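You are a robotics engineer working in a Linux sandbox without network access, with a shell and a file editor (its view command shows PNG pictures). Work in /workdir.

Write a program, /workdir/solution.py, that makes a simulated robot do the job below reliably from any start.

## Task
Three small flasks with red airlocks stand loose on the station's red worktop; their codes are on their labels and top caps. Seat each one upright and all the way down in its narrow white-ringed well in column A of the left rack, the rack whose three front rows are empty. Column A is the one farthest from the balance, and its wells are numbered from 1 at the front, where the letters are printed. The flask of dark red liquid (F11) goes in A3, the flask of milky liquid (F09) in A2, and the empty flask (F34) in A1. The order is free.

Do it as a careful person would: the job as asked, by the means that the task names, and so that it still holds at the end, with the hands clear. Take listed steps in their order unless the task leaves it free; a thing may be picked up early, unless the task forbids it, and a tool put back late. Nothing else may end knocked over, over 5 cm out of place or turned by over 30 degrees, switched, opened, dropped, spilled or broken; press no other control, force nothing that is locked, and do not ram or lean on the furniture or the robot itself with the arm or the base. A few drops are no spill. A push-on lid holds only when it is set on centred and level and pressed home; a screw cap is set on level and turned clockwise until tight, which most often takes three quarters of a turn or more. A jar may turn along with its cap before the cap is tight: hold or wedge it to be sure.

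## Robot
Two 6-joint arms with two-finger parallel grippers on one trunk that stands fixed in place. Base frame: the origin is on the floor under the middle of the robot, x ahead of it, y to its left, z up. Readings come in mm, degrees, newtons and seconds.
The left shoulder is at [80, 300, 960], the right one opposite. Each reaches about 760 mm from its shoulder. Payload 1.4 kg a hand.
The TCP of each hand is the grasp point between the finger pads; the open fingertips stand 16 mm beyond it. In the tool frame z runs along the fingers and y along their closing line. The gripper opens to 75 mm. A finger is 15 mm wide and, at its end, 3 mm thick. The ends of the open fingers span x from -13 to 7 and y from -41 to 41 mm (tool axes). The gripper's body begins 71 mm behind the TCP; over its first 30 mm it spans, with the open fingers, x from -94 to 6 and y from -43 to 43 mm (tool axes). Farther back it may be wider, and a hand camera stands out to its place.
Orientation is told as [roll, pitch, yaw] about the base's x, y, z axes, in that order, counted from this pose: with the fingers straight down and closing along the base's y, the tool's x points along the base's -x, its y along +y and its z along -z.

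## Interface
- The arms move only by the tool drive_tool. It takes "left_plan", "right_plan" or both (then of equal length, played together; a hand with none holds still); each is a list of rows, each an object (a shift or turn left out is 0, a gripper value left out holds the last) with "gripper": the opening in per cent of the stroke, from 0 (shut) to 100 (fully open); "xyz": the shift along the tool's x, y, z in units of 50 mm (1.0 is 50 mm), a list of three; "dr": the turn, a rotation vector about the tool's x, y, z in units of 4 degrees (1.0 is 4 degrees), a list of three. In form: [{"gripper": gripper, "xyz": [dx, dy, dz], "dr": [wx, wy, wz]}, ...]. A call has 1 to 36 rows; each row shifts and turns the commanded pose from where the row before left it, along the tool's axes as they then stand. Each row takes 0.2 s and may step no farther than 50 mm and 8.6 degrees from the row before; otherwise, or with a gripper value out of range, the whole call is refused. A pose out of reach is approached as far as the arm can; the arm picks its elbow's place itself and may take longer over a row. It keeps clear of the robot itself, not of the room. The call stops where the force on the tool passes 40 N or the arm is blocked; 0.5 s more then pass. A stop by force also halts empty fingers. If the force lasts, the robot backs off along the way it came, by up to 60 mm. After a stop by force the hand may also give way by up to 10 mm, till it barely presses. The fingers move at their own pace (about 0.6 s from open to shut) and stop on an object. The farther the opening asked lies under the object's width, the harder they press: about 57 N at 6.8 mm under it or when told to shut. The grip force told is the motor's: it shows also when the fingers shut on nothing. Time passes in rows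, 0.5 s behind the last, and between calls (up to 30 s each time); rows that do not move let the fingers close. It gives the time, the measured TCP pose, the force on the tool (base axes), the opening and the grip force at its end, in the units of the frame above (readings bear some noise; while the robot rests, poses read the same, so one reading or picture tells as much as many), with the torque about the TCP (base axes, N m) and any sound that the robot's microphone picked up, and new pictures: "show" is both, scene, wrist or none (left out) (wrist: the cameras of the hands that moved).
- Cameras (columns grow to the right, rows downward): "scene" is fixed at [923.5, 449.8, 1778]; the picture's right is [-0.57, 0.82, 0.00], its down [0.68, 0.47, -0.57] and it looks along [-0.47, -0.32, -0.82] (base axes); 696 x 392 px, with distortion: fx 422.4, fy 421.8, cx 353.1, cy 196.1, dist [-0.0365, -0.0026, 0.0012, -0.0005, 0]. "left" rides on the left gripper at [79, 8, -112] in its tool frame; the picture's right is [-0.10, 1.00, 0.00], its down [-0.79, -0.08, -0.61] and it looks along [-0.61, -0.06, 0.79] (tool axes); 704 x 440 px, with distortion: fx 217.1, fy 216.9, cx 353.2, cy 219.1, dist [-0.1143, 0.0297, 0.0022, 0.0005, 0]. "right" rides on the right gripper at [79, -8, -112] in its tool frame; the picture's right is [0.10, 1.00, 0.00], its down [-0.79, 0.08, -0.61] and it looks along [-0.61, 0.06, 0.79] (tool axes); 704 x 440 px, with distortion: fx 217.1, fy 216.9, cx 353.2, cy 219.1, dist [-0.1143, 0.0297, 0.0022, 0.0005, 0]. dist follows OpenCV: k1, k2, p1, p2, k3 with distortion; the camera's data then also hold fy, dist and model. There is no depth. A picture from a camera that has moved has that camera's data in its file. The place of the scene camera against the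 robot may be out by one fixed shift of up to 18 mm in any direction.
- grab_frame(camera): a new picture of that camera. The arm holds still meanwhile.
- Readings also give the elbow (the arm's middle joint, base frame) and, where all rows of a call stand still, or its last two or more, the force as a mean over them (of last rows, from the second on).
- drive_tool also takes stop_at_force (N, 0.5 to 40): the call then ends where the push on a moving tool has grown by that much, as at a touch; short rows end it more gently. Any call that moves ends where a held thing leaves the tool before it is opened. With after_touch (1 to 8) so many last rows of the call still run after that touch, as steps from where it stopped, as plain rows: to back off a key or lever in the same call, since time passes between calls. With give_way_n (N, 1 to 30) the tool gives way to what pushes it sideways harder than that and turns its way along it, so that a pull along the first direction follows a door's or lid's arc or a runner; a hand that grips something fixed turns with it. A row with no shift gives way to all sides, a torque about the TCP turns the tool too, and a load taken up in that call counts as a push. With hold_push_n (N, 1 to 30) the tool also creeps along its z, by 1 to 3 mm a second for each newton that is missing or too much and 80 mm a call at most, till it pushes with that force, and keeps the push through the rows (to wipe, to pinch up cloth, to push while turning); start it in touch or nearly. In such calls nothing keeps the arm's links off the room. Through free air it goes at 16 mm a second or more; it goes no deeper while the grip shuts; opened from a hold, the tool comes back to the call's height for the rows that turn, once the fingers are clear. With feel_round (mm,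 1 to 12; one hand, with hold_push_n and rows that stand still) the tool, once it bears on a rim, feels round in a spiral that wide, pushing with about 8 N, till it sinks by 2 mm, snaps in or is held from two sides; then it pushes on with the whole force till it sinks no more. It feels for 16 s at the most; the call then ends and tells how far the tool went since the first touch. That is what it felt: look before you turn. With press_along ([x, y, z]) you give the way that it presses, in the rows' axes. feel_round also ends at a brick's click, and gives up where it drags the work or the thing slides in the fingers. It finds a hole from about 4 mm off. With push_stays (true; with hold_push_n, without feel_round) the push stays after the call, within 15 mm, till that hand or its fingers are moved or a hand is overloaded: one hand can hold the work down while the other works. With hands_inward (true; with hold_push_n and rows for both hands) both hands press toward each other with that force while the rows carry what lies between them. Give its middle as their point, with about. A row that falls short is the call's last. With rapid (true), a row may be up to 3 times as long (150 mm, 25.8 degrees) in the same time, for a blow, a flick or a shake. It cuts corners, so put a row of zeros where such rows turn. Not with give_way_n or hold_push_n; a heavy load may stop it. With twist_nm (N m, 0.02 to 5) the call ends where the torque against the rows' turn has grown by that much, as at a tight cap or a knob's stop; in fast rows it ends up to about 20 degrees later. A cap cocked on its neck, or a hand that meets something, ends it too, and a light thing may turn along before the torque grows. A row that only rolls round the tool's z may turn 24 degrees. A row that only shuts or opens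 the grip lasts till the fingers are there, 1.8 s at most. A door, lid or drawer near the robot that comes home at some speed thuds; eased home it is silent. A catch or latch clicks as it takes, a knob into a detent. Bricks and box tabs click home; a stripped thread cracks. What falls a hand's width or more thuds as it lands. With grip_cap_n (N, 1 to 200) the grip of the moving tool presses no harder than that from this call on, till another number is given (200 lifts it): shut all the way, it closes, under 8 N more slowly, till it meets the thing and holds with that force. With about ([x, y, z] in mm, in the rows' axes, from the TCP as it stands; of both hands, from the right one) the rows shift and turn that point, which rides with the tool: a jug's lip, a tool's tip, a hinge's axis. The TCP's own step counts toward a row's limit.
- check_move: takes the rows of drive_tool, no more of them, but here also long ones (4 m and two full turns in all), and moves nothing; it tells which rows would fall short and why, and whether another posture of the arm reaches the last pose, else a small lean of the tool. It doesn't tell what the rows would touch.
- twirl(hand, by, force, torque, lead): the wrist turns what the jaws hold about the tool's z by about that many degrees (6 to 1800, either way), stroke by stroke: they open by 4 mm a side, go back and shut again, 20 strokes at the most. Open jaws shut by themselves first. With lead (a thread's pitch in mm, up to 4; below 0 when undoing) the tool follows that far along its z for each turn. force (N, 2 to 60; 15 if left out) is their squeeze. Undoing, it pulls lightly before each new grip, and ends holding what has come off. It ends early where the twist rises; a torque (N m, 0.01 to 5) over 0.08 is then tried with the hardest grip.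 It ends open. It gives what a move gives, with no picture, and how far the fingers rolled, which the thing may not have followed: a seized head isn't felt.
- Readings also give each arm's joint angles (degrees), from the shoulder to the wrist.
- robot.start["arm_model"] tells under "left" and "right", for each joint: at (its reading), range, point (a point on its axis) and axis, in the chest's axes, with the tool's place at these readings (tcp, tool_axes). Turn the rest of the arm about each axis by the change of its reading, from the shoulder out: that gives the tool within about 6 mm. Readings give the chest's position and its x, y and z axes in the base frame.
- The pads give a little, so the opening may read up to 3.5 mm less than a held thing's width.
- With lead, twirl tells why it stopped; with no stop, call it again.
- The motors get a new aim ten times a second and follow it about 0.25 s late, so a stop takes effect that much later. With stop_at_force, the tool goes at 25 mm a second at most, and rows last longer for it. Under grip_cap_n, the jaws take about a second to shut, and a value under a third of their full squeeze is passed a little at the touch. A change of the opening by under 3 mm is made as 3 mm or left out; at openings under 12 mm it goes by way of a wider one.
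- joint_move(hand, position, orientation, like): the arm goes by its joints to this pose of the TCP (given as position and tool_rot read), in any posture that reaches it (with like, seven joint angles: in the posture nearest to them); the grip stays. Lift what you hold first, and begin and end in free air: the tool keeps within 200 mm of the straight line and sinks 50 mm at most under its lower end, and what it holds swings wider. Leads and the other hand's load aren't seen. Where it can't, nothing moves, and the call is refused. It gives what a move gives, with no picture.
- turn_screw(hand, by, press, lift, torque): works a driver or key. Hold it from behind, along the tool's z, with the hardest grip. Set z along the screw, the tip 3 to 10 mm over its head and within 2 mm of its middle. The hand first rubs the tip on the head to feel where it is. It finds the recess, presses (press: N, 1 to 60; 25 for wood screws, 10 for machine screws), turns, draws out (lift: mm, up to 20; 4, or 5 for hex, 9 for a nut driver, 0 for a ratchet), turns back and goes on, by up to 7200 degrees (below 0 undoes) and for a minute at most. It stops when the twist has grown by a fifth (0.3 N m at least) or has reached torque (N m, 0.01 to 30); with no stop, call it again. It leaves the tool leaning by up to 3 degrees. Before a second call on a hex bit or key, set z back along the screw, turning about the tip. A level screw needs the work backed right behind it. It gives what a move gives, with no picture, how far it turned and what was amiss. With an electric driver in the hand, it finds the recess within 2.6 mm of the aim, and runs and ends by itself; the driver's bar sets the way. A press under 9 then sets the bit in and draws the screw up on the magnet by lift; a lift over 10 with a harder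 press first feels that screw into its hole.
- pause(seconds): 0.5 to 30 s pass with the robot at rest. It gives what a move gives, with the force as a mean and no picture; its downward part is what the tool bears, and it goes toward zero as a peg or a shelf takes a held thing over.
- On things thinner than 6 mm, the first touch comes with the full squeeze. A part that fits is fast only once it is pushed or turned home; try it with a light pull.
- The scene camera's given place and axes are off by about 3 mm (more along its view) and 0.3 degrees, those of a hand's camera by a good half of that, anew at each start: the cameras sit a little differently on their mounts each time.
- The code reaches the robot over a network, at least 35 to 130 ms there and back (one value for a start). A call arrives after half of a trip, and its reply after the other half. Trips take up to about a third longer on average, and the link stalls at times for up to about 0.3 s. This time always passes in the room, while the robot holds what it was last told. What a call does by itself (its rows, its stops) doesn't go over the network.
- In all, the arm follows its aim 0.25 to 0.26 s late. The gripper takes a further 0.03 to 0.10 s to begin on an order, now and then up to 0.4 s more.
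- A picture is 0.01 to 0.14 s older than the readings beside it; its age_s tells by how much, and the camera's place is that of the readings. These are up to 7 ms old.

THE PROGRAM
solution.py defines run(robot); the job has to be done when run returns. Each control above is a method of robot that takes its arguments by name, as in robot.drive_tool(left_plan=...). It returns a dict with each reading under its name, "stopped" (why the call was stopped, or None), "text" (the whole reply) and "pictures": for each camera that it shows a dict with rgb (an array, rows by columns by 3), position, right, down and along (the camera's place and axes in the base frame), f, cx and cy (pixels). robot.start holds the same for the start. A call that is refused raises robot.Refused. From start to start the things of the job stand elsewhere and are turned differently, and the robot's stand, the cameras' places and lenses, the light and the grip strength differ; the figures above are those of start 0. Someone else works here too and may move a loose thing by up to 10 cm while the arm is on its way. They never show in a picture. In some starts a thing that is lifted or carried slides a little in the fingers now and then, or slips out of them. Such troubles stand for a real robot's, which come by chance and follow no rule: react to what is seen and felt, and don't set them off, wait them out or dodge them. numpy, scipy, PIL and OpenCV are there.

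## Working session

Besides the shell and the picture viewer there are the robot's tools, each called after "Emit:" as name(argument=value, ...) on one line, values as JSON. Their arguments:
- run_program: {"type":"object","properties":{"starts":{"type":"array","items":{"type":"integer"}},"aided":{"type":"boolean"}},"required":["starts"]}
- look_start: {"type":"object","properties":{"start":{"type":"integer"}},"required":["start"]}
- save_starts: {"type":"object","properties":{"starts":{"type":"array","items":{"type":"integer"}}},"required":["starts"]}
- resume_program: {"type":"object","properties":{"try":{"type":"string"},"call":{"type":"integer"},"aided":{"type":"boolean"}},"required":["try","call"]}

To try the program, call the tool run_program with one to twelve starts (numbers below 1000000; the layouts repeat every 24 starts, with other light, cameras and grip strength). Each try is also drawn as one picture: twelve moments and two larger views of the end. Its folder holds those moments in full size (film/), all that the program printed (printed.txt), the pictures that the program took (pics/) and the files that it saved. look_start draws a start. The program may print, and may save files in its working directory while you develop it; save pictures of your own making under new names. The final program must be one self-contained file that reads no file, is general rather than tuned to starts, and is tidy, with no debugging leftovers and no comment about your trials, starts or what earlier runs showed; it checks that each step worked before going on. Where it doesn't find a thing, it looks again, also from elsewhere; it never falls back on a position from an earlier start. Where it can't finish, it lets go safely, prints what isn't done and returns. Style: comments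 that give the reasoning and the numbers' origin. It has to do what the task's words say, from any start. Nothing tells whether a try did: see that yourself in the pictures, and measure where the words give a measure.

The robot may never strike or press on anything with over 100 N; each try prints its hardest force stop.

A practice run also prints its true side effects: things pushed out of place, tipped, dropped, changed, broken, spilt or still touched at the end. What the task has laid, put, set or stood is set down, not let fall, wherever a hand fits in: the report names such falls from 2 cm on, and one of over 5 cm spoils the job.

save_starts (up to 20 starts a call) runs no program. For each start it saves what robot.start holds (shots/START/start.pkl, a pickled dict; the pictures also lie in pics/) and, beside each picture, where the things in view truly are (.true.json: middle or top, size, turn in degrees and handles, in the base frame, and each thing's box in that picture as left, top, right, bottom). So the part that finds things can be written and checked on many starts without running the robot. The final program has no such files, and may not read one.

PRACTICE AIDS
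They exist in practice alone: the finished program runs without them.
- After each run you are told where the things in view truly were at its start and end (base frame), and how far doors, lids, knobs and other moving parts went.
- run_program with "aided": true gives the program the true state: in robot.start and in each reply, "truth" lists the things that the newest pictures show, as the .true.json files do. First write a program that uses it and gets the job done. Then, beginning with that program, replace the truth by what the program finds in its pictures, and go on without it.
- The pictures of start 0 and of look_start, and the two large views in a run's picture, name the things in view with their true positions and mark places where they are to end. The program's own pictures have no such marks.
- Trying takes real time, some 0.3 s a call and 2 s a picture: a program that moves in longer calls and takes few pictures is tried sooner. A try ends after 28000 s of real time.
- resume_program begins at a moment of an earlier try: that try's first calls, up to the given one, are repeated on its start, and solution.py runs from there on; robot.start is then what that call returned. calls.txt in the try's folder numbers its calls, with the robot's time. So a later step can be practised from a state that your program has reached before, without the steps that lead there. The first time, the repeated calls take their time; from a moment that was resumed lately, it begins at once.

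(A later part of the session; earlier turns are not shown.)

```bash
cd /workdir; ls; ls dev; wc -l dev/parts/*; cat dev/parts/1_head.py; cat dev/parts/4_plan.py
```

```text
dev
pics
runs
shots
solution.py
start0
S.pkl
a.png
b.png
ba.py
ba2.pkl
ba2.py
crop.py
d.sh
draw.py
e1.py
e2.py
e3.py
errs.py
errs2.pkl
errs2.py
errs3.py
ev.py
fits0.pkl
g.pkl
hook.py
jq.py
jq2.py
kin.py
lay.py
m0.png
m1.png
mk.py
mont.py
p1.py
parts
parts_v1
parts_v2
parts_v3
parts_v4
rack0.py
showlog.py
sol.py
solution_020.py
sub.py
t1.py
t10.py
t11.py
t12.py
t13.py
t14.py
t15.py
t16.py
t17.py
t18.py
t19.py
t2.py
t20.py
t21.py
t22.py
t23.py
t24.py
t25.py
t3.py
t4.py
t5.py
t6.py
t7.py
t8.py
t9.py
vis0.py
x1.py
x2.py
x3.py
x4.py
x5.py
x6.py
x7.py
xbase.py
  219 dev/parts/1_head.py
  191 dev/parts/2_vision.py
  101 dev/parts/3_flasks.py
  232 dev/parts/4_plan.py
  153 dev/parts/5_arm.py
  403 dev/parts/6_job.py
 1299 total
"""Seat three loose flasks in column A of the left rack.

The arms' readings are off by degrees, and a well leaves only 3 mm around a flask.  So everything
is measured against the rack: the rings of its wells tell where a hand camera truly is, and these
sightings calibrate the arm.  A flask is gripped from the side by the red collar of its airlock,
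carried upright, and lowered into its well by feel.

Lengths are in mm and angles in degrees.  Places are given in the rack's frame: the origin is on
the floor under well A1, x runs along column A toward the back, y to the left, z up.  A pose is a
4 x 4 matrix.  A stance is an unrolled hand pose: (x, y, z, heading, pitch below the horizontal).
"""
import contextlib
import itertools
from collections import namedtuple

import cv2
import numpy as np
from scipy.optimize import least_squares
from scipy.sparse.csgraph import dijkstra
from scipy.spatial.transform import Rotation

# The job: the row of column A, counted from 0, that each flask belongs in.
ROWS = {"F11": 2, "F09": 1, "F34": 0}

# The station, as measured in pictures and by touch.
TABLE_Z = 860.0
WELL_FLOOR_Z = 893.0
PLATE_Z = 949.5                 # the rack's top; a foot that misses its well comes to rest here
ROW_PITCH, COLUMN_PITCH = 89.0, 89.35
WORKTOP = np.array([[-400.0, -520.0], [-85.0, 200.0]])      # where loose flasks are looked for

# A flask's parts as (radius, bottom, top), with heights over its foot.  The vent caps of the
# three flasks sit up to 6 mm apart in height; CAP is their mean.
BODY = (29.0, 0.0, 118.0)
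PORT = (52.0, 75.0, 105.0)      # a side port sticks out this far, in any direction
COLLAR = (22.2, 140.4, 164.4)
CAP = (16.1, 208.0, 229.5)
GRIP_HEIGHT = 152.5             # the middle of the collar

X, Y, Z = np.eye(3)
RANDOM = np.random.default_rng(0)


class Trouble(Exception):
    """A step did not work out."""


# ---------------------------------------------------------------------------------------- poses

def rigid(place=(0, 0, 0), axes=np.eye(3)):
    """Pose from a place and a rotation matrix.  Like all pose helpers, it takes arrays of them."""
    place = np.asarray(place, float)
    pose = np.zeros(np.broadcast_shapes(place.shape[:-1], axes.shape[:-2]) + (4, 4))
    pose[..., :3, :3], pose[..., :3, 3], pose[..., 3, 3] = axes, place, 1
    return pose


def twist(change):
    """Pose from six numbers: a shift and a rotation vector."""
    change = np.asarray(change, float)
    axes = Rotation.from_rotvec(change.reshape(-1, 6)[:, 3:], degrees=True).as_matrix()
    return rigid(change[..., :3], axes.reshape(change.shape[:-1] + (3, 3)))


def between(first, second):
    """The six numbers that lead from the first pose to the second, in the first one's axes."""
    step = np.linalg.inv(first) @ second
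    turn = Rotation.from_matrix(step[..., :3, :3].reshape(-1, 3, 3)).as_rotvec(degrees=True)
    return np.concatenate([step[..., :3, 3], turn.reshape(step.shape[:-2] + (3,))], -1)


def spin(axis, angle):
    turn = np.multiply.outer(angle, axis)
    return twist(np.concatenate([0 * turn, turn], -1))


def carry(pose, points):
    """Points (n, 3) given in a pose's frame, in the frame around it."""
    return points @ np.swapaxes(pose[..., :3, :3], -1, -2) + pose[..., None, :3, 3]


def hand_pose(stance):
    stance = np.asarray(stance, float)
    return rigid(stance[..., :3]) @ spin(Z, stance[..., 3]) @ spin(Y, 90 + stance[..., 4])


def stance_of(pose):
    heading = np.degrees(np.arctan2(-pose[..., 0, 1], pose[..., 1, 1]))
    pitch = np.degrees(np.arctan2(-pose[..., 2, 2], (pose[..., :3, 2] * level(heading)).sum(-1)))
    return np.concatenate([pose[..., :3, 3], heading[..., None], pitch[..., None]], -1)


def unit(vectors):
    return vectors / (np.linalg.norm(vectors, axis=-1, keepdims=True) + 1e-9)


def level(angle):
    """Horizontal unit vectors with these headings."""
    angle = np.radians(angle)
    return np.stack([np.cos(angle), np.sin(angle), 0 * angle], -1)


def well(row, column=0):
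    return np.array([row * ROW_PITCH, -column * COLUMN_PITCH, 0.0])


# ----------------------------------------------------------------------------------- kinematics

# Link lengths from robot.start["arm_model"].  The arm's own frame lies on its first axis at the
# shoulder's height.  The joints: swing, shoulder, elbow, wrist pitch, wrist yaw, roll.
ARM_ORIGIN = {"left": (60, 300, 960), "right": (60, -300, 960)}
SHOULDER, UPPER_ARM, FOREARM, WRIST = 20.0, 264.0, (-60.0, 0.0, 245.0), 74.0
TOOL = np.array([44.0, 0.0, 166.4])
JOINT_OFFSETS = np.array([0 * Z, SHOULDER * X, UPPER_ARM * Z, FOREARM, WRIST * Z, 0 * Z])
JOINT_AXES = np.array([Z, Y, Y, Y, X, Z])
ELBOW_KINK = np.degrees(np.arctan2(-FOREARM[0], FOREARM[2]))
# The joints' ranges, and the part of them that plans keep to: the drive follows poorly when the
# elbow is within 20 degrees of straight.
JOINT_RANGE = np.array([[-140, -86, ELBOW_KINK + 4, -86, -86, -116], [140, 116, 173, 86, 86, 116]])
JOINT_LOW = np.array([-100, -62, ELBOW_KINK + 20, -80, -70, -100])
JOINT_HIGH = np.array([100, 105, 160, 82, 70, 100])


def links(joints):
    """The frame behind each joint, in the arm's frame."""
    frames = [np.eye(4)]
    for offset, axis, angle in zip(JOINT_OFFSETS, JOINT_AXES, np.moveaxis(joints, -1, 0)):
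        frames.append(frames[-1] @ rigid(offset) @ spin(axis, angle))
    return np.stack(frames[1:], -3)


def forward(joints):
    return links(joints)[..., -1, :, :] @ rigid(TOOL)


def levers(joints):
    """Each joint's lever arm, in metres, for a weight at the TCP that turns it forward."""
    frames = links(joints)
    axes = (frames[..., :3, :3] @ JOINT_AXES[..., None])[..., 0]
    to_tool = (frames[..., -1:, :, :] @ rigid(TOOL) - frames)[..., :3, 3]
    return -np.cross(axes, to_tool)[..., 2] / 1000


def inverse(pose):
    """The elbow-up joint angles for a pose; out of reach, the elbow comes out straight."""
    centre = pose[..., :3, 3] - pose[..., :3, :3] @ TOOL
    swing = np.arctan2(centre[..., 1], centre[..., 0])
    axes = (spin(Z, -np.degrees(swing)) @ pose)[..., :3, :3]
    slope = np.arctan2(axes[..., 0, 2], axes[..., 2, 2]) % (2 * np.pi)
    out = np.hypot(centre[..., 0], centre[..., 1]) - SHOULDER - WRIST * np.sin(slope)
    up = centre[..., 2] - WRIST * np.cos(slope)
    fore = np.linalg.norm(FOREARM)
    bend = np.arccos(np.clip((out ** 2 + up ** 2 - UPPER_ARM ** 2 - fore ** 2)
                             / (2 * UPPER_ARM * fore), -1, 1))
    shoulder = np.arctan2(out, up) - np.arctan2(fore * np.sin(bend), UPPER_ARM + fore * np.cos(bend))
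    elbow = bend + np.radians(ELBOW_KINK)
    return np.degrees(np.stack([swing, shoulder, elbow, slope - shoulder - elbow,
                                -np.arcsin(axes[..., 1, 2]),
                                np.arctan2(axes[..., 1, 0], axes[..., 1, 1])], -1))


class Calibration:
    """Where an arm truly is, given its readings, learned from sightings of the rack.

    The unknowns, six of each: the pose of the arm's frame, offsets of the joints, an offset of
    the tool, the joints' flex under the arm's own weight (per metre of lever) and their flex
    under a load (per newton metre).  SPREAD is the size expected of each.  This model explains
    the sightings to about SCATTER.
    """
    SPREAD = np.array([[30, 30, 10, 0.5, 0.5, 4], [2] * 6, [5, 5, 5, 2, 2, 2], [3] * 6,
                       [0.5] * 6]).ravel()
    SCATTER = np.array([1.0, 1.0, 1.0, 0.15, 0.15, 0.15])

    def __init__(self, origin):
        self.origin = origin
        self.values = np.zeros(len(self.SPREAD))
        self.covariance = np.diag(self.SPREAD ** 2)
        self.sightings = []

    @property
    def frame(self):
        return self.origin @ twist(self.values[:6])

    def pose(self, joints, load=0.0, values=None):
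        values = self.values if values is None else values
        frame, offset, tool, flex, give = np.split(values, 5, axis=-1)
        bent = joints + offset + levers(joints) * (flex + np.asarray(load)[..., None] * give)
        return self.origin @ twist(frame) @ forward(bent) @ twist(tool)

    def joints(self, pose, load=0.0):
        """The readings at which the tool truly has this pose."""
        _, offset, tool, flex, give = np.split(self.values, 5)
        joints = inverse(np.linalg.inv(self.frame) @ pose @ np.linalg.inv(twist(tool)))
        return joints - offset - levers(joints - offset) * (flex + load * give)

    def slopes(self, joints, load):
        """How the tool's pose (six numbers in its own axes) changes with each unknown."""
        nudged = self.values + 0.01 * np.eye(len(self.values))
        return between(self.pose(joints, load), self.pose(joints, load, nudged)).T / 0.01

    def doubt(self, joints, load):
        slopes = self.slopes(joints, load)
        return slopes @ self.covariance @ slopes.T + np.diag(self.SCATTER ** 2)

    def learn(self, joints, load, pose, covariance):
        """Add a sighting and fit the unknowns anew; one that fits badly counts for less."""
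        self.sightings.append((joints, load, pose,
                               np.linalg.inv(covariance + np.diag(self.SCATTER ** 2))))
        for turn in range(3):
            normal, pull = np.diag(self.SPREAD ** -2.0), -self.values / self.SPREAD ** 2
            for joints, load, pose, weight in self.sightings:
                miss, slopes = between(self.pose(joints, load), pose), self.slopes(joints, load)
                if turn:
                    weight = weight / (1 + miss @ weight @ miss / 25)
                normal += slopes.T @ weight @ slopes
                pull += slopes.T @ weight @ miss
            self.covariance = np.linalg.inv(normal)
            self.values = self.values + self.covariance @ pull


# ------------------------------------------------------------------------------------- planning

CARRY_GAP = 25.0                # a foot's height over the plate before it goes down into a well
LIFT = 40.0                     # a flask goes straight up this far before it is carried off
HOVER = np.array([-45.0, 0, 105.0])     # from a grasp to where the fingers are over any cap
RETREATS = np.array([[-45.0, 0, 100.0], [-10.0, 0, 100.0]])     # ways out from a seated flask
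OPEN, AJAR, SHUT = 75.0, 58.0, 43.0     # between the fingers: wide, letting go, on a collar
SAFE_GAP = 8.0                  # twice what a settled, calibrated hand may be off
IMPOSSIBLE = 1000.0

# A well beyond reach is filled by leaning the flask into its mouth, top toward the arm.  Friction
# wedges it there at leans from 18 to 40 degrees; pushed more upright than that, it slides home.
WEDGED = 34.0                   # the way that it then has left to the floor
MOST_LEAN = 44.0                # over the plate; going down, the arm takes off 3 or 4 degrees
RIM = np.array([-BODY[0], 0, 30.0])     # the point of its wall that lies on the well's rim
FAR_HOLD = np.array([-6.0, 0, 10.0])    # for more reach, its collar is held high and by the fingertips

Move = namedtuple("Move", "cost arm hold grasp goal heading retreat")

# Fixed things as boxes that reach down to the floor: middle (x, y), half sizes (x, y), top.
FURNITURE = np.array([
    [0, -200, 2000, 2000, TABLE_Z],
    [225, -155, 298, 325, PLATE_Z],     # the rack, with the valve and cable at its left
    [420, -150, 178, 260, 1130],        # the flasks in its back rows
    [150, -700, 260, 220, 1030],        # the balance
    [0, 1030, 2000, 500, 3000]])        # the wall to the left, which a folded arm's elbow can reach


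def chain(first, last, count):
    return np.linspace(first, last, count, dtype=float)


# The elbow and the forearm as balls (x, y, z, radius) in the elbow's frame.
FOREARM_BALLS = np.r_[[(0, 0, 0, 38)], chain((-60, 0, 20, 30), (-60, 0, 245, 36), 6)]


def hand_balls(opening):
    """The hand as balls in the tool's frame, with the fingers this far apart."""
    half = opening / 2
    fingers = [chain((-3, side * (half - 3), 8, 8), (x, side * (half + 9), -58, 13), 5)
               for side in (-1, 1) for x in (-12, -62)]
    rail = [chain((x, -22, -84, 22), (x, 22, -84, 22), 3) for x in (-16, -72)]
    motor = chain((-44, 0, -110, 34), (-44, 0, -240, 42), 5)
    camera = [chain((-5, 0, -125, 9), (60, 0, -122, 9), 5), [(84, 0, -120, 16)]]
    return np.concatenate([*fingers, *rail, motor, *camera])


def flask_balls(in_hand):
    """The body of a held flask as balls in the tool's frame; small ones make up its flat foot."""
    balls = np.r_[chain((0, 0, 29, 29), (0, 0, 95, 29), 3),
                  [(*(23 * way + 6 * Z), 6) for way in level(np.arange(0, 360, 45.0))]]
    return np.c_[carry(in_hand, balls[:, :3]), balls[:, 3]]


def distances(points, feet, widen=0.0):
    """How far each point is from the furniture, and from flasks with their feet here."""
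    def beyond(aside, above):
        return (np.hypot(np.maximum(aside, 0), np.maximum(above, 0))
                + np.minimum(np.maximum(aside, above), 0))

    to_furniture, to_flasks = np.inf, np.full(points.shape[:-1], np.inf)
    for box in FURNITURE:
        aside = beyond(*np.moveaxis(np.abs(points[..., :2] - box[:2]) - box[2:4], -1, 0))
        to_furniture = np.minimum(to_furniture, beyond(aside, points[..., 2] - box[4]))
    for foot in feet:
        aside = np.linalg.norm(points[..., :2] - foot[:2], axis=-1) - widen
        for radius, _, top in (PORT, BODY, COLLAR, CAP):
            to_flasks = np.minimum(to_flasks, beyond(aside - radius, points[..., 2] - foot[2] - top - 3))
    return np.minimum(to_furniture, to_flasks)


def clearance(poses, balls, feet, widen=0.0):
    return (distances(carry(poses, balls[:, :3]), feet, widen) - balls[:, 3]).min(-1)


def leeway(arm, stances, balls, feet):
    """In these stances: the least gap around the hand and the arm, and the degrees left to the
    nearest joint limit, which are below 0 out of reach."""
    poses = hand_pose(stances)
    joints = arm.calibration.joints(poses)
    elbows = arm.calibration.frame @ links(joints)[..., 2, :, :]
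    return (np.minimum(clearance(poses, balls, feet), clearance(elbows, FOREARM_BALLS, feet)),
            np.minimum(joints - JOINT_LOW, JOINT_HIGH - joints).min(-1))


def shifted(stance, offset):
    """A stance moved by (ahead, 0, up) as the hand faces."""
    stance = np.array(stance, float)
    stance[..., :3] += offset[0] * level(stance[..., 3]) + offset[2] * Z
    return stance


def stance_cost(arm, stances, opening, feet):
    """The cost of passing through all of these stances (first axis): tight spots, strained joints."""
    gap, margin = np.min(leeway(arm, stances, hand_balls(opening), feet), 1)
    cost = (np.maximum(30 - gap, 0) / 10) ** 2 + (np.maximum(12 - margin, 0) / 8) ** 2
    return cost + IMPOSSIBLE * ((gap < SAFE_GAP) | (margin < 0))


def carrying(arm, in_hand, foot, heading, most=MOST_LEAN):
    """The stance that holds a flask at this foot, and the flask's lean: none, or the least tip
    toward the arm, about RIM, with which the arm reaches."""
    lean = np.zeros(np.shape(heading))
    while True:
        pose = rigid(foot) @ spin(Z, heading) @ rigid(RIM) @ spin(Y, -lean) @ np.linalg.inv(in_hand @ rigid(RIM))
        short = (arm.calibration.joints(pose)[..., 2] < JOINT_LOW[2]) & (lean < most)
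        if not short.any():
            return stance_of(pose), lean
        lean = lean + short


def nudging(goal, heading, lean):
    """The stance in which the fingertips are at the cap of a flask that leans so in its well.

    The cap swings 185 mm from the rim.  The hand points upward as far as its camera clears the
    plate, since it reaches farthest that way.
    """
    ahead, _, up = carry(spin(Y, -lean), np.array([[13.0, 0, 185]]))[0]
    stance = np.stack(np.broadcast_arrays(*goal, heading, lean / 2 - 28), -1)
    return shifted(stance, (ahead - 48, 0, up + 16))        # the rim, less the fingertips' 16 mm


def plan_move(arm, foot, goal, others):
    """The best way to take the flask at `foot` and bring it to `goal`, past the other flasks.

    The hand's pitch on the flask is chosen once; its heading is free at either end.  Steep pitches
    show more of the rack to the camera but reach less far, and from 40 degrees on the gripper's
    slides touch the vent cap.
    """
    pitches, turns = np.meshgrid(np.arange(5, 31, 5.0), np.arange(-50, 51, 5.0), indexing="ij")

    def headings(place):
        outward = place - arm.calibration.origin[:3, 3]
        return np.degrees(np.arctan2(outward[1], outward[0])) + turns

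    wedged = goal[2] > WELL_FLOOR_Z
    hold = GRIP_HEIGHT * Z + wedged * FAR_HOLD
    grasps = shifted(np.dstack([foot + 0 * turns[..., None], headings(foot), pitches]), hold)
    path = [shifted(grasps, offset) for offset in (*chain(0 * HOVER, HOVER, 4), LIFT * Z)]
    take = stance_cost(arm, path, OPEN, others) + (turns / 30) ** 2
    in_hand = spin(Y, -90 - pitches) @ rigid(-hold)
    rise = PLATE_Z + CARRY_GAP - goal[2] if goal[2] > TABLE_Z else LIFT
    (above, lean), (ends, _) = (carrying(arm, in_hand, goal + up * Z, headings(goal), wedged * MOST_LEAN)
                                for up in (rise, 0))
    lower = stance_cost(arm, chain(above, ends, 4), SHUT, others)
    if wedged:
        lower += lean / 2 + stance_cost(arm, [nudging(goal, headings(goal), at) for at in (60, 45, 30)], 0, others)
    leave = [stance_cost(arm, [shifted(ends, offset) for offset in chain(0 * way, way, 5)], AJAR, others)
             for way in RETREATS]
    put = np.maximum(lower, np.min(leave, 0)) + (turns / 30) ** 2
    costs = take.min(1) + put.min(1) + ((30 - pitches[:, 0]) / 12) ** 2
    best = np.argmin(costs)
    end = best, np.argmin(put[best])
    return Move(costs[best], arm, hold, grasps[best, np.argmin(take[best])], goal, ends[end][3],
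                RETREATS[np.argmin([cost[end] for cost in leave])])


def plan_route(arm, goal, balls, feet, keep_pitch):
    """Stances that lead to the goal: the cheapest way through a net of random stances, which is
    drawn anew a few times around the best way so far."""
    route = np.array([arm.stance, goal])
    loose = [foot for foot in feet if foot[2] < TABLE_Z + 10]
    # The ends are given; the way between may be as tight as they are.
    end_gap, end_margin = np.min(leeway(arm, route, balls, feet), 1)
    least_gap, least_margin = min(SAFE_GAP + 4, end_gap - 2), min(0, end_margin - 1)

    def judge(stances):
        """The cost of a millimetre's way at these stances, and by how much they are not free."""
        gaps, margins = leeway(arm, stances, balls, feet)
        # A loose flask may be shifted meanwhile, so it is better to pass over than beside it.
        wary = clearance(hand_pose(stances), balls, loose, widen=80)
        return (1 + (np.maximum(45 - gaps, 0) / 8) ** 2 + np.clip(15 - wary, 0, 40) / 20
                + (np.maximum(8 - margins, 0) / 4) ** 2,
                np.maximum(least_gap - gaps, 0) + np.maximum(least_margin - margins, 0))

    spread = np.array([90, 90, 70, 20, 0 if keep_pitch else 10])
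    for attempt in range(1, 6):
        for scale in (1 + attempt / 3, 0.8, 0.4):
            nodes = RANDOM.choice(route, 200) + RANDOM.normal(size=(200, 5)) * spread * scale * RANDOM.uniform(size=(200, 1))
            nodes[:, 2] = np.maximum(nodes[:, 2], min(route[0, 2], goal[2]))
            nodes = np.r_[route, nodes[judge(nodes)[1] == 0][:22]]
            legs = np.triu_indices(len(nodes), 1)
            strain, faults = judge(np.linspace(*nodes[legs,], 16))
            lengths = np.linalg.norm(np.subtract(*nodes[legs,]) * [1, 1, 1, 3, 3], axis=1)
            costs = np.zeros((len(nodes), len(nodes)))
            costs[legs] = 60 + strain.mean(0) * lengths + 1000 * faults.sum(0)      # 60 for a corner
            _, onward = dijkstra(costs, directed=False, indices=len(route) - 1, return_predecessors=True)
            way = [0]
            while onward[way[-1]] >= 0:
                way.append(onward[way[-1]])
            route = nodes[way]
        if not judge(np.linspace(route[:-1], route[1:], 31))[1].any():
            return route[1:]
    raise Trouble("no free way for the hand")


def shows(tools, mount, feet, heights, others):
    """For each hand pose and foot: how well the camera would show a flask there between these
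    heights (0 to 1), and from which bearing."""
    eyes = (tools @ mount)[:, None, :3, 3]
    sights = [feet + height * Z - eyes for height in heights]
    quality = np.clip(2 - np.linalg.norm(sights[0], axis=2) / 350, 0, 1)    # too small beyond 0.7 m
    for sight in sights:
        # Slopes against the tool's z: the fingertips are at -0.56, the picture ends at 0.17.
        down, aside, ahead = np.moveaxis(sight @ tools[:, :3, :3], -1, 0)
        quality *= (down > -0.52 * ahead) & (down < 0.1 * ahead) & (np.abs(aside) < 0.7 * ahead)
    if others:
        line = eyes + np.multiply.outer(np.linspace(0, 0.9, 14), 0.8 * sights[0] + 0.2 * sights[1])
        quality *= distances(line, others).min(0) > 4
    return quality, np.degrees(np.arctan2(sights[0][..., 1], sights[0][..., 0]))


def plan_look(arm, wishes, views, feet):
    """A stance over the flasks' tops from which to see what is wished for and not yet seen.

    Each wish is (weight, feet, heights, the feet of flasks that may be in the way).
    """
    stances = arm.post(*RANDOM.uniform((130, -65, 1135, 22, -75), (520, 25, 1230, 58, 65), (3000, 5)).T)
    balls = hand_balls(OPEN)
    gaps, margins = leeway(arm, stances, balls, feet)
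    lowest = (carry(hand_pose(stances), balls[:, :3])[..., 2] - balls[:, 3]).min(1)
    stances = stances[(gaps > 25) & (margins > 1) & (lowest > TABLE_Z + CAP[2] + 25)]
    tools = np.array([*(view.tool for view in views), *hand_pose(stances)])
    gains = -np.linalg.norm((stances - arm.stance) * [1, 1, 1, 3, 3], axis=1) / 3000
    for weight, *wish in wishes:
        quality, bearing = shows(tools, arm.mount, *wish)
        alike = np.exp(-((bearing[len(views):] - bearing[:len(views), None]) / 30) ** 2)
        news = np.prod(1 - (0.7 + 0.25 * alike) * (quality[:len(views), None] > 0), 0)
        gain = (quality[len(views):] * news).sum(1)
        gains += weight * gain / (gain.max() + 1e-9)
    return stances[np.argmax(gains)]
```

```bash
cd /workdir; cat dev/parts/5_arm.py; cat dev/hook.py; cat dev/x7.py; cat dev/mk.py; cat dev/sub.py
```

```text
# -------------------------------------------------------------------------------------- driving

STILL = {"xyz": [0, 0, 0]}


class Arm:
    """Drives one arm to true poses.

    Each joint acts like a spring with friction: it gives way under a load and comes to rest short
    of its command.  Both are allowed for in the command, and a running trim takes up the rest.
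    A joint at rest sticks and then jumps, so tiny corrections only add noise: the arm is placed
    by moves of some centimetres, which end within about 2 mm.
    """
    COMPLIANCE = np.array([0.65, 0.65, 1.0, 6.0, 6.0, 6.0])     # degrees per N m, from the sag
    SLACK = np.array([0.15, 0.55, 0.5, 0.5, 0.27, 0.25])        # the lag of a sliding joint
    JUMP = np.array([0.15, 0.3, 0.35, 0.35, 0.25, 0.25])        # half of a stuck joint's least step

    def __init__(self, robot, side):
        self.robot, self.side, self.reply = robot, side, robot.start
        self.calibration = Calibration(rigid(ARM_ORIGIN[side]))
        self.aim = self.joints
        self.command = forward(self.aim)
        self.trim = np.zeros(6)
        self.mount = View(self.reply["pictures"][side], self.read_pose).mount
        self.load = 0.0         # the weight that the hand bears, in newtons

    @property
    def read_pose(self):
        turn = Rotation.from_euler("xyz", self.reply[self.side + "_tool_rot"], degrees=True)
        return rigid(self.reply[self.side + "_position"], turn.as_matrix()) @ spin(Y, 180.0)

    @property
    def joints(self):
        """Worked out from the pose, which places the tool more finely than the joints' readings."""
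        return inverse(np.linalg.inv(rigid(ARM_ORIGIN[self.side])) @ self.read_pose)

    @property
    def pose(self):
        return self.calibration.pose(self.joints, self.load)

    @property
    def stance(self):
        """Where the hand is meant to be."""
        return stance_of(self.calibration.pose(self.aim, self.load))

    @property
    def width(self):
        return self.reply[self.side + "_width"]

    def post(self, reach, swing, height, pitch, turn=0):
        """A stance given in readings from the arm's first axis, the hand turned from straight out."""
        stance = np.stack(np.broadcast_arrays(reach, 0, height - ARM_ORIGIN[self.side][2], turn, pitch), -1)
        return stance_of(self.calibration.pose(inverse(spin(Z, swing) @ hand_pose(stance))))

    def needed(self, slack=0.0):
        """The command that brings the joints to their aims."""
        sag = self.load * self.COMPLIANCE * levers(self.aim)
        return forward(np.clip(self.aim + self.trim + slack - sag, *JOINT_RANGE))

    def rows_to(self, command):
        step, rows = between(self.command, command), []
        pieces = int(max(np.linalg.norm(step[:3]) / 48, np.linalg.norm(step[3:]) / 8)) + 1
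        for piece in range(pieces):     # a row may go 50 mm and turn 8.6 degrees
            row = between(self.command, command) / (pieces - piece)
            rows.append({"xyz": (row[:3] / 50).tolist(), "dr": (row[3:] / 4).tolist()})
            self.command = self.command @ twist(row)
        return rows

    def send(self, rows, show="none"):
        for first in range(0, len(rows), 36):
            self.reply = self.robot.drive_tool(**{self.side + "_plan": rows[first:first + 36]}, show=show)
            reason = self.reply["stopped"] or "out of reach" in self.reply["text"] and "out of reach"
            if reason:
                self.anchor()
                raise Trouble(f"the {self.side} arm stopped: {reason}")

    def anchor(self):
        """After a stop the command is unknown; a move by the joints to where the hand is sets it."""
        self.aim = self.joints
        self.command = self.needed()
        pose = rigid(ARM_ORIGIN[self.side]) @ self.command @ spin(Y, 180.0)
        turn = Rotation.from_matrix(pose[:3, :3]).as_euler("xyz", degrees=True)
        try:
            self.reply = self.robot.joint_move(hand=self.side, position=pose[:3, 3].tolist(),
                                               orientation=turn.tolist(),
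                                               like=list(self.reply[self.side + "_joint angles"]))
        except self.robot.Refused:
            self.command = forward(self.joints)     # a stop leaves the command about here

    def move(self, *stances, step=28.0, load=None):
        """Go through these stances in straight lines, about `step` mm a row, easing in and out.

        A new load is taken up over the first four rows.
        """
        corners = np.array([self.stance, *stances])
        lengths = np.linalg.norm(np.diff(corners, axis=0) * [1, 1, 1, 5, 5], axis=1) + 1e-6
        marks = np.r_[0, np.cumsum(lengths)] / lengths.sum()
        times = np.linspace(0, 1, max(int(lengths.sum() / step) + 3, 5))[1:]
        times -= 0.6 * np.sin(2 * np.pi * times) / (2 * np.pi)
        path = np.stack([np.interp(times, marks, column) for column in corners.T], 1)
        loads = np.interp(np.arange(len(path)), [-1, 3], [self.load, self.load if load is None else load])
        rows, way, last = [], np.zeros(6), self.joints
        for self.aim, self.load in zip(self.calibration.joints(hand_pose(path), loads[:, None]), loads):
            sliding = np.abs(self.aim - last) > self.JUMP
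            way, last = np.where(sliding, np.sign(self.aim - last), way), np.where(sliding, self.aim, last)
            rows += self.rows_to(self.needed(way * self.SLACK))
        self.send(rows)

    def rest(self):
        """Come to rest in free air, and learn from how far the joints then are from their aims.

        The slack is taken off the command: the robot takes a loaded hand that rests 60 mm under
        its command for blocked.
        """
        for _ in range(8):              # near full stretch the elbow creeps on for seconds
            before = self.joints
            self.send(self.rows_to(self.needed()))
            if np.abs(self.joints - before).max() < 0.3:
                break
        self.trim = np.clip(self.trim + 0.4 * (self.aim - self.joints), -2, 2)

    def grip(self, opening):
        self.send([{"gripper": 100 * opening / OPEN}, STILL])

    def picture(self):
        self.send([STILL], show="wrist")
        return View(self.reply["pictures"][self.side], self.read_pose)

    def look(self):
        """A picture with its true pose; where it shows the rack, it adds to the calibration."""
        view = self.picture()
        view.tool = self.pose
        sighting = sight_rack(view, self.calibration.doubt(self.joints, self.load))
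        if sighting:
            self.calibration.learn(self.joints, self.load, *sighting[:2])
        view.tool = self.pose
        return view

    def calibrate(self, posts):
        """Find the rack from one of these posts and take up its frame."""
        for post in posts:
            self.move(self.post(*post))
            self.rest()
            sighting = find_rack(self.picture())
            if sighting:
                true, read = sighting[0], self.read_pose
                turn = spin(Z, stance_of(true)[3] - stance_of(read)[3])
                shift = rigid((true - turn @ read)[:3, 3] * [1, 1, 0])
                self.calibration = Calibration(shift @ turn @ rigid(ARM_ORIGIN[self.side]))
                self.calibration.learn(self.joints, 0.0, *sighting[:2])
                return
        raise Trouble(f"the {self.side} hand does not find the rack")


# ======================= dev hook
import pickle, traceback, sys as _sys
np.set_printoptions(precision=1,suppress=True,linewidth=200)
_run=run; _LOG=[]; _J=[]; _OUT=open('dbg.txt','w')
def dbg(*a): print(*a,file=_OUT,flush=True)
def _where():
    f=_sys._getframe(1); out=[]
    while f:
        if isinstance(f.f_locals.get('self'),Job) and not f.f_code.co_name.startswith('_') : out.append(f'{f.f_code.co_name}')
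        f=f.f_back
    return '/'.join(out[::-1][1:])
_B=[None]; _SEEN=[]; _IH=[]
def _truth(r):
    t=r.get('truth')
    if not t: return []
    t=t['things'] if isinstance(t,dict) else t
    if _B[0] is None and _J[0].left.calibration.sightings:
        a=(rigid(ARM_ORIGIN['left'])@np.linalg.inv(_J[0].left.calibration.origin))[:3,3]
        o,h=min([((692.,238.),0.),((568.6,339.2),45.),((533.2,303.8),45.)],key=lambda c:np.linalg.norm(a[:2]-c[0]))
        if 'truth' in _J[0].left.robot.start:
            w=[np.array(e['top']) for e in _J[0].left.robot.start['truth'] if e['name']=='left rack well A1']
            if w: o,h=min([((692.,238.),0.),((568.6,339.2),45.),((533.2,303.8),45.)],key=lambda c:np.linalg.norm(w[0][:2]-c[0]))
        _B[0]=np.linalg.inv(rigid([*o,0])@spin(Z,h))
    if _B[0] is None: return []
    P=lambda n:[(carry(_B[0],np.array([e['centre']],float))[0],e) for e in t if e['name']==n]
    out=[]
    for a,e in P('airlock'):
        fl=[x for x in P('small fermentation flask') if np.linalg.norm(x[0]-a)<125 and abs(x[1]['yaw']-e['yaw'])<8]
        if not fl: continue
        c,f=min(fl,key=lambda x:np.linalg.norm(x[0]-a)); y=np.radians(f['yaw'])
        c=c+11*(_B[0][:3,:3]@[-np.sin(y),np.cos(y),0])
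        caps=[x[0] for x in P('vent cap') if np.linalg.norm(x[0]-a)<45]
        ax=unit((caps[0] if caps else a)-c); out.append((c-79.5*ax,ax,f['tilt']))
    return out
_send=Arm.send
def send(self,rows,show='none'):
    try: _send(self,rows,show)
    except Trouble as t: dbg('      STOP',t); raise
    finally:
        J=_J[0]; r=self.reply; ih=None if J.held is None else J.in_hand.copy()
        _LOG.append(dict(tag=_where(),side=self.side,r=r,aim=self.aim.copy(),q=self.joints,trim=self.trim.copy(),cmd=self.command.copy(),load=self.load,ih=ih,pose=self.pose,values=self.calibration.values.copy(),origin=self.calibration.origin,n=len(rows)))
        pt=ih[:3,3] if ih is not None else np.zeros(3); h=self.stance[3]; H=spin(Z,h)[:3,:3].T
        txt=f"{len(_LOG):3d} {self.side[0]} t{r['time_s']:.0f} {_where()} n{len(rows)} at {carry(self.pose,pt[None])[0]} h{h:.0f} p{stance_of(self.pose)[4]:.1f} miss {H@((self.pose-self.calibration.pose(self.aim,self.load))[:3]@np.r_[pt,1])} lag {np.linalg.norm((self.command-forward(self.joints))[:3,3]):.0f} e {self.joints-self.aim} trim {self.trim} w{self.width}"
        if r.get('stopped'): txt+=' STOP '+str(r['stopped'])
        if 'sound' in r.get('text','') or 'heard' in r.get('text',''): txt+=' SOUND '+str([l for l in r['text'].split('\n') if 'sound' in l or 'heard' in l])
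        dbg(txt)
        if show!='none':
            T=_truth(r); _LOG[-1]['true']=T
            if ih is None:
                _IH.clear()
                for f,_,tl in T:
                    if f[0]<-60 and all(np.linalg.norm(f-g)>8 for g in _SEEN):
                        if len(_SEEN)>=3: print('NEW place call',len(_LOG),f.round(),'tilt',tl,'hand',self.pose[:3,3].round())
                        _SEEN.append(f)
            if ih is not None and T:
                F=self.pose@ih; f,ax,tl=min(T,key=lambda x:np.linalg.norm(x[0]-F[:3,3]))
                c=carry(np.linalg.inv(self.pose@rigid(axes=ih[:3,:3])),(f+GRIP_HEIGHT*ax)[None])[0]
                if _IH and _IH[0]==J.held and abs(c[2]-_IH[1][2])>3.5: print('SLIDE call',len(_LOG),_IH[1].round(),c.round(),'tilt',tl)
                _IH[:]=J.held,c
                dbg('      TRUE-model: foot',H@(f-F[:3,3]),'collar',H@(f+GRIP_HEIGHT*ax-F[:3,3]-GRIP_HEIGHT*F[:3,2]),'tilt',np.degrees(H@ax)[:2],'foot at',f,'IH',carry(np.linalg.inv(self.pose),(f+GRIP_HEIGHT*ax)[None])[0])
            elif T: dbg('      TRUE',*[f for f,_,_ in T if f[0]<230])
Arm.send=send
_sr=sight_rack
def sight_rack(view,doubt):
    t=view.tool.copy(); res=_sr(view,doubt)
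    if not _sys._getframe(1).f_code.co_name.startswith('find'):
        dbg('      rack',None if res is None else f'n{res[2]} innov {between(t,res[0])} sd {np.sqrt(np.diag(res[1]))}')
    return res
def _wrap(name,fmt):
    g=globals()[name]
    def w(*a,**k):
        res=g(*a,**k); dbg('     ',name,fmt(res,*a,**k)); return res
    globals()[name]=w
_wrap('measure_flask',lambda r,v,p,*a,**k:f'{r[0][:3,3]} change {between(p@rigid(GRIP_HEIGHT*Z),r[0]@rigid(GRIP_HEIGHT*Z))} share {r[1]:.2f}')
_wrap('spot_flasks',lambda r,*a:[(f.round().tolist(),(100*m).round().tolist()) for f,m in r])
_wrap('body_colour',lambda r,*a:None if r is None else r.round(2).tolist())
_wrap('plan_route',lambda r,*a,**k:[x.round().tolist() for x in r])
_wrap('plan_look',lambda r,*a:r.round().tolist())
_plan=Job.plan
def plan(self,code,goal):
    r=_plan(self,code,goal); m=r and r[1]; dbg('      PLAN',r[0] if r else code,m and (round(m.cost,1),m.arm.side,m.grasp.round().tolist(),m.goal.tolist(),round(m.heading))); return r
Job.plan=plan
_init=Job.__init__
def __init__(self,robot): _J.append(self); _init(self,robot)
Job.__init__=__init__
def run(robot):
    try: _run(robot)
    except Exception: traceback.print_exc(); dbg(traceback.format_exc())
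    finally: pickle.dump(_LOG,open('log.pkl','wb'))


# ======================= experiment: resume
def restore(J,run,n):
    L=pickle.load(open(f'/workdir/runs/{run}/log.pkl','rb')); e=L[n-1]; a=J.left
    a.calibration=Calibration(e['origin']); a.calibration.values=e['values']; a.calibration.covariance*=0.01
    a.aim,a.trim,a.command,a.load=e['aim'],e['trim'],e['cmd'],e['load']; J.in_hand=e['ih']
    _B[0]=np.linalg.inv(rigid([692,238,0.]))
def tell(J,tag):
    r=J.arm.robot.drive_tool(left_plan=[STILL],show='both'); J.arm.reply=r
    T=[(f.round().tolist(),t) for f,ax,t in _truth(r) if f[0]>40 and f[0]<230]
    caps=[np.array(e['centre'])-[870,238,0] for e in r['truth'] if e['name']=='vent cap' and 680<e['centre'][0]<900]
    print(tag,T,caps,'tip',((J.arm.pose@[0,0,16,1])[:3]-well(2)).round(),J.arm.joints,'thud'*r['text'].count('thud'))
def work(self):
    restore(self,'033_start23',78); arm=self.arm
    tell(self,'held'); arm.grip(AJAR); tell(self,'ajar')
    arm.move(shifted(arm.stance,RETREATS[0]),step=12); tell(self,'up'); arm.grip(OPEN); arm.rest()
    arc=np.array([nudging(seat('F11')+WEDGED*Z,-4,o) for o in np.arange(60,8,-.5)]); path = arc[arm.calibration.joints(hand_pose(arc))[:, 2] > ELBOW_KINK + 12]
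    arm.move(shifted(path[0],120*Z)); arm.rest(); arm.move(path[0],step=12); arm.grip(20); tell(self,'shut')
    b=arm.calibration.joints(hand_pose(arc))[:, 2]-ELBOW_KINK; first=0
    for bend in (30,26,23,20,18,16,14):
        last=(b>bend).sum()
        arm.move(*arc[first:last],step=10); first=last-1
        tell(self,bend)
    arm.move(shifted(path[0], 120 * Z), step=15); tell(self,'end')
Job.work=work
_init2=Job.__init__
def __init__(self,robot):
    for c in ('left','right'): robot.start['pictures'][c]=robot.grab_frame(camera=c)['pictures'][c]
    _init2(self,robot)
Job.__init__=__init__
import glob,sys
src=''.join(open(f).read() for f in sorted(glob.glob('/workdir/dev/parts/*.py')))
open('/workdir/dev/sol.py','w').write(src)
if len(sys.argv)>1:
    open('/workdir/solution.py','w').write(src+''.join(open('/workdir/dev/'+a).read() for a in sys.argv[1:] if a!='final'))
def sub(f,a,b):
    f='/workdir/dev/parts/'+{'H':'1_head','V':'2_vision','F':'3_flasks','P':'4_plan','A':'5_arm','J':'6_job'}[f]+'.py'
    s=open(f).read(); assert s.count(a)==1,(f,a,s.count(a)); open(f,'w').write(s.replace(a,b))
def cut(f,a,b,new):
    f='/workdir/dev/parts/'+{'H':'1_head','V':'2_vision','F':'3_flasks','P':'4_plan','A':'5_arm','J':'6_job'}[f]+'.py'
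    s=open(f).read(); assert s.count(a)==1,(f,a,s.count(a)); i=s.index(a); j=s.index(b,i); open(f,'w').write(s[:i]+new+s[j:])
```

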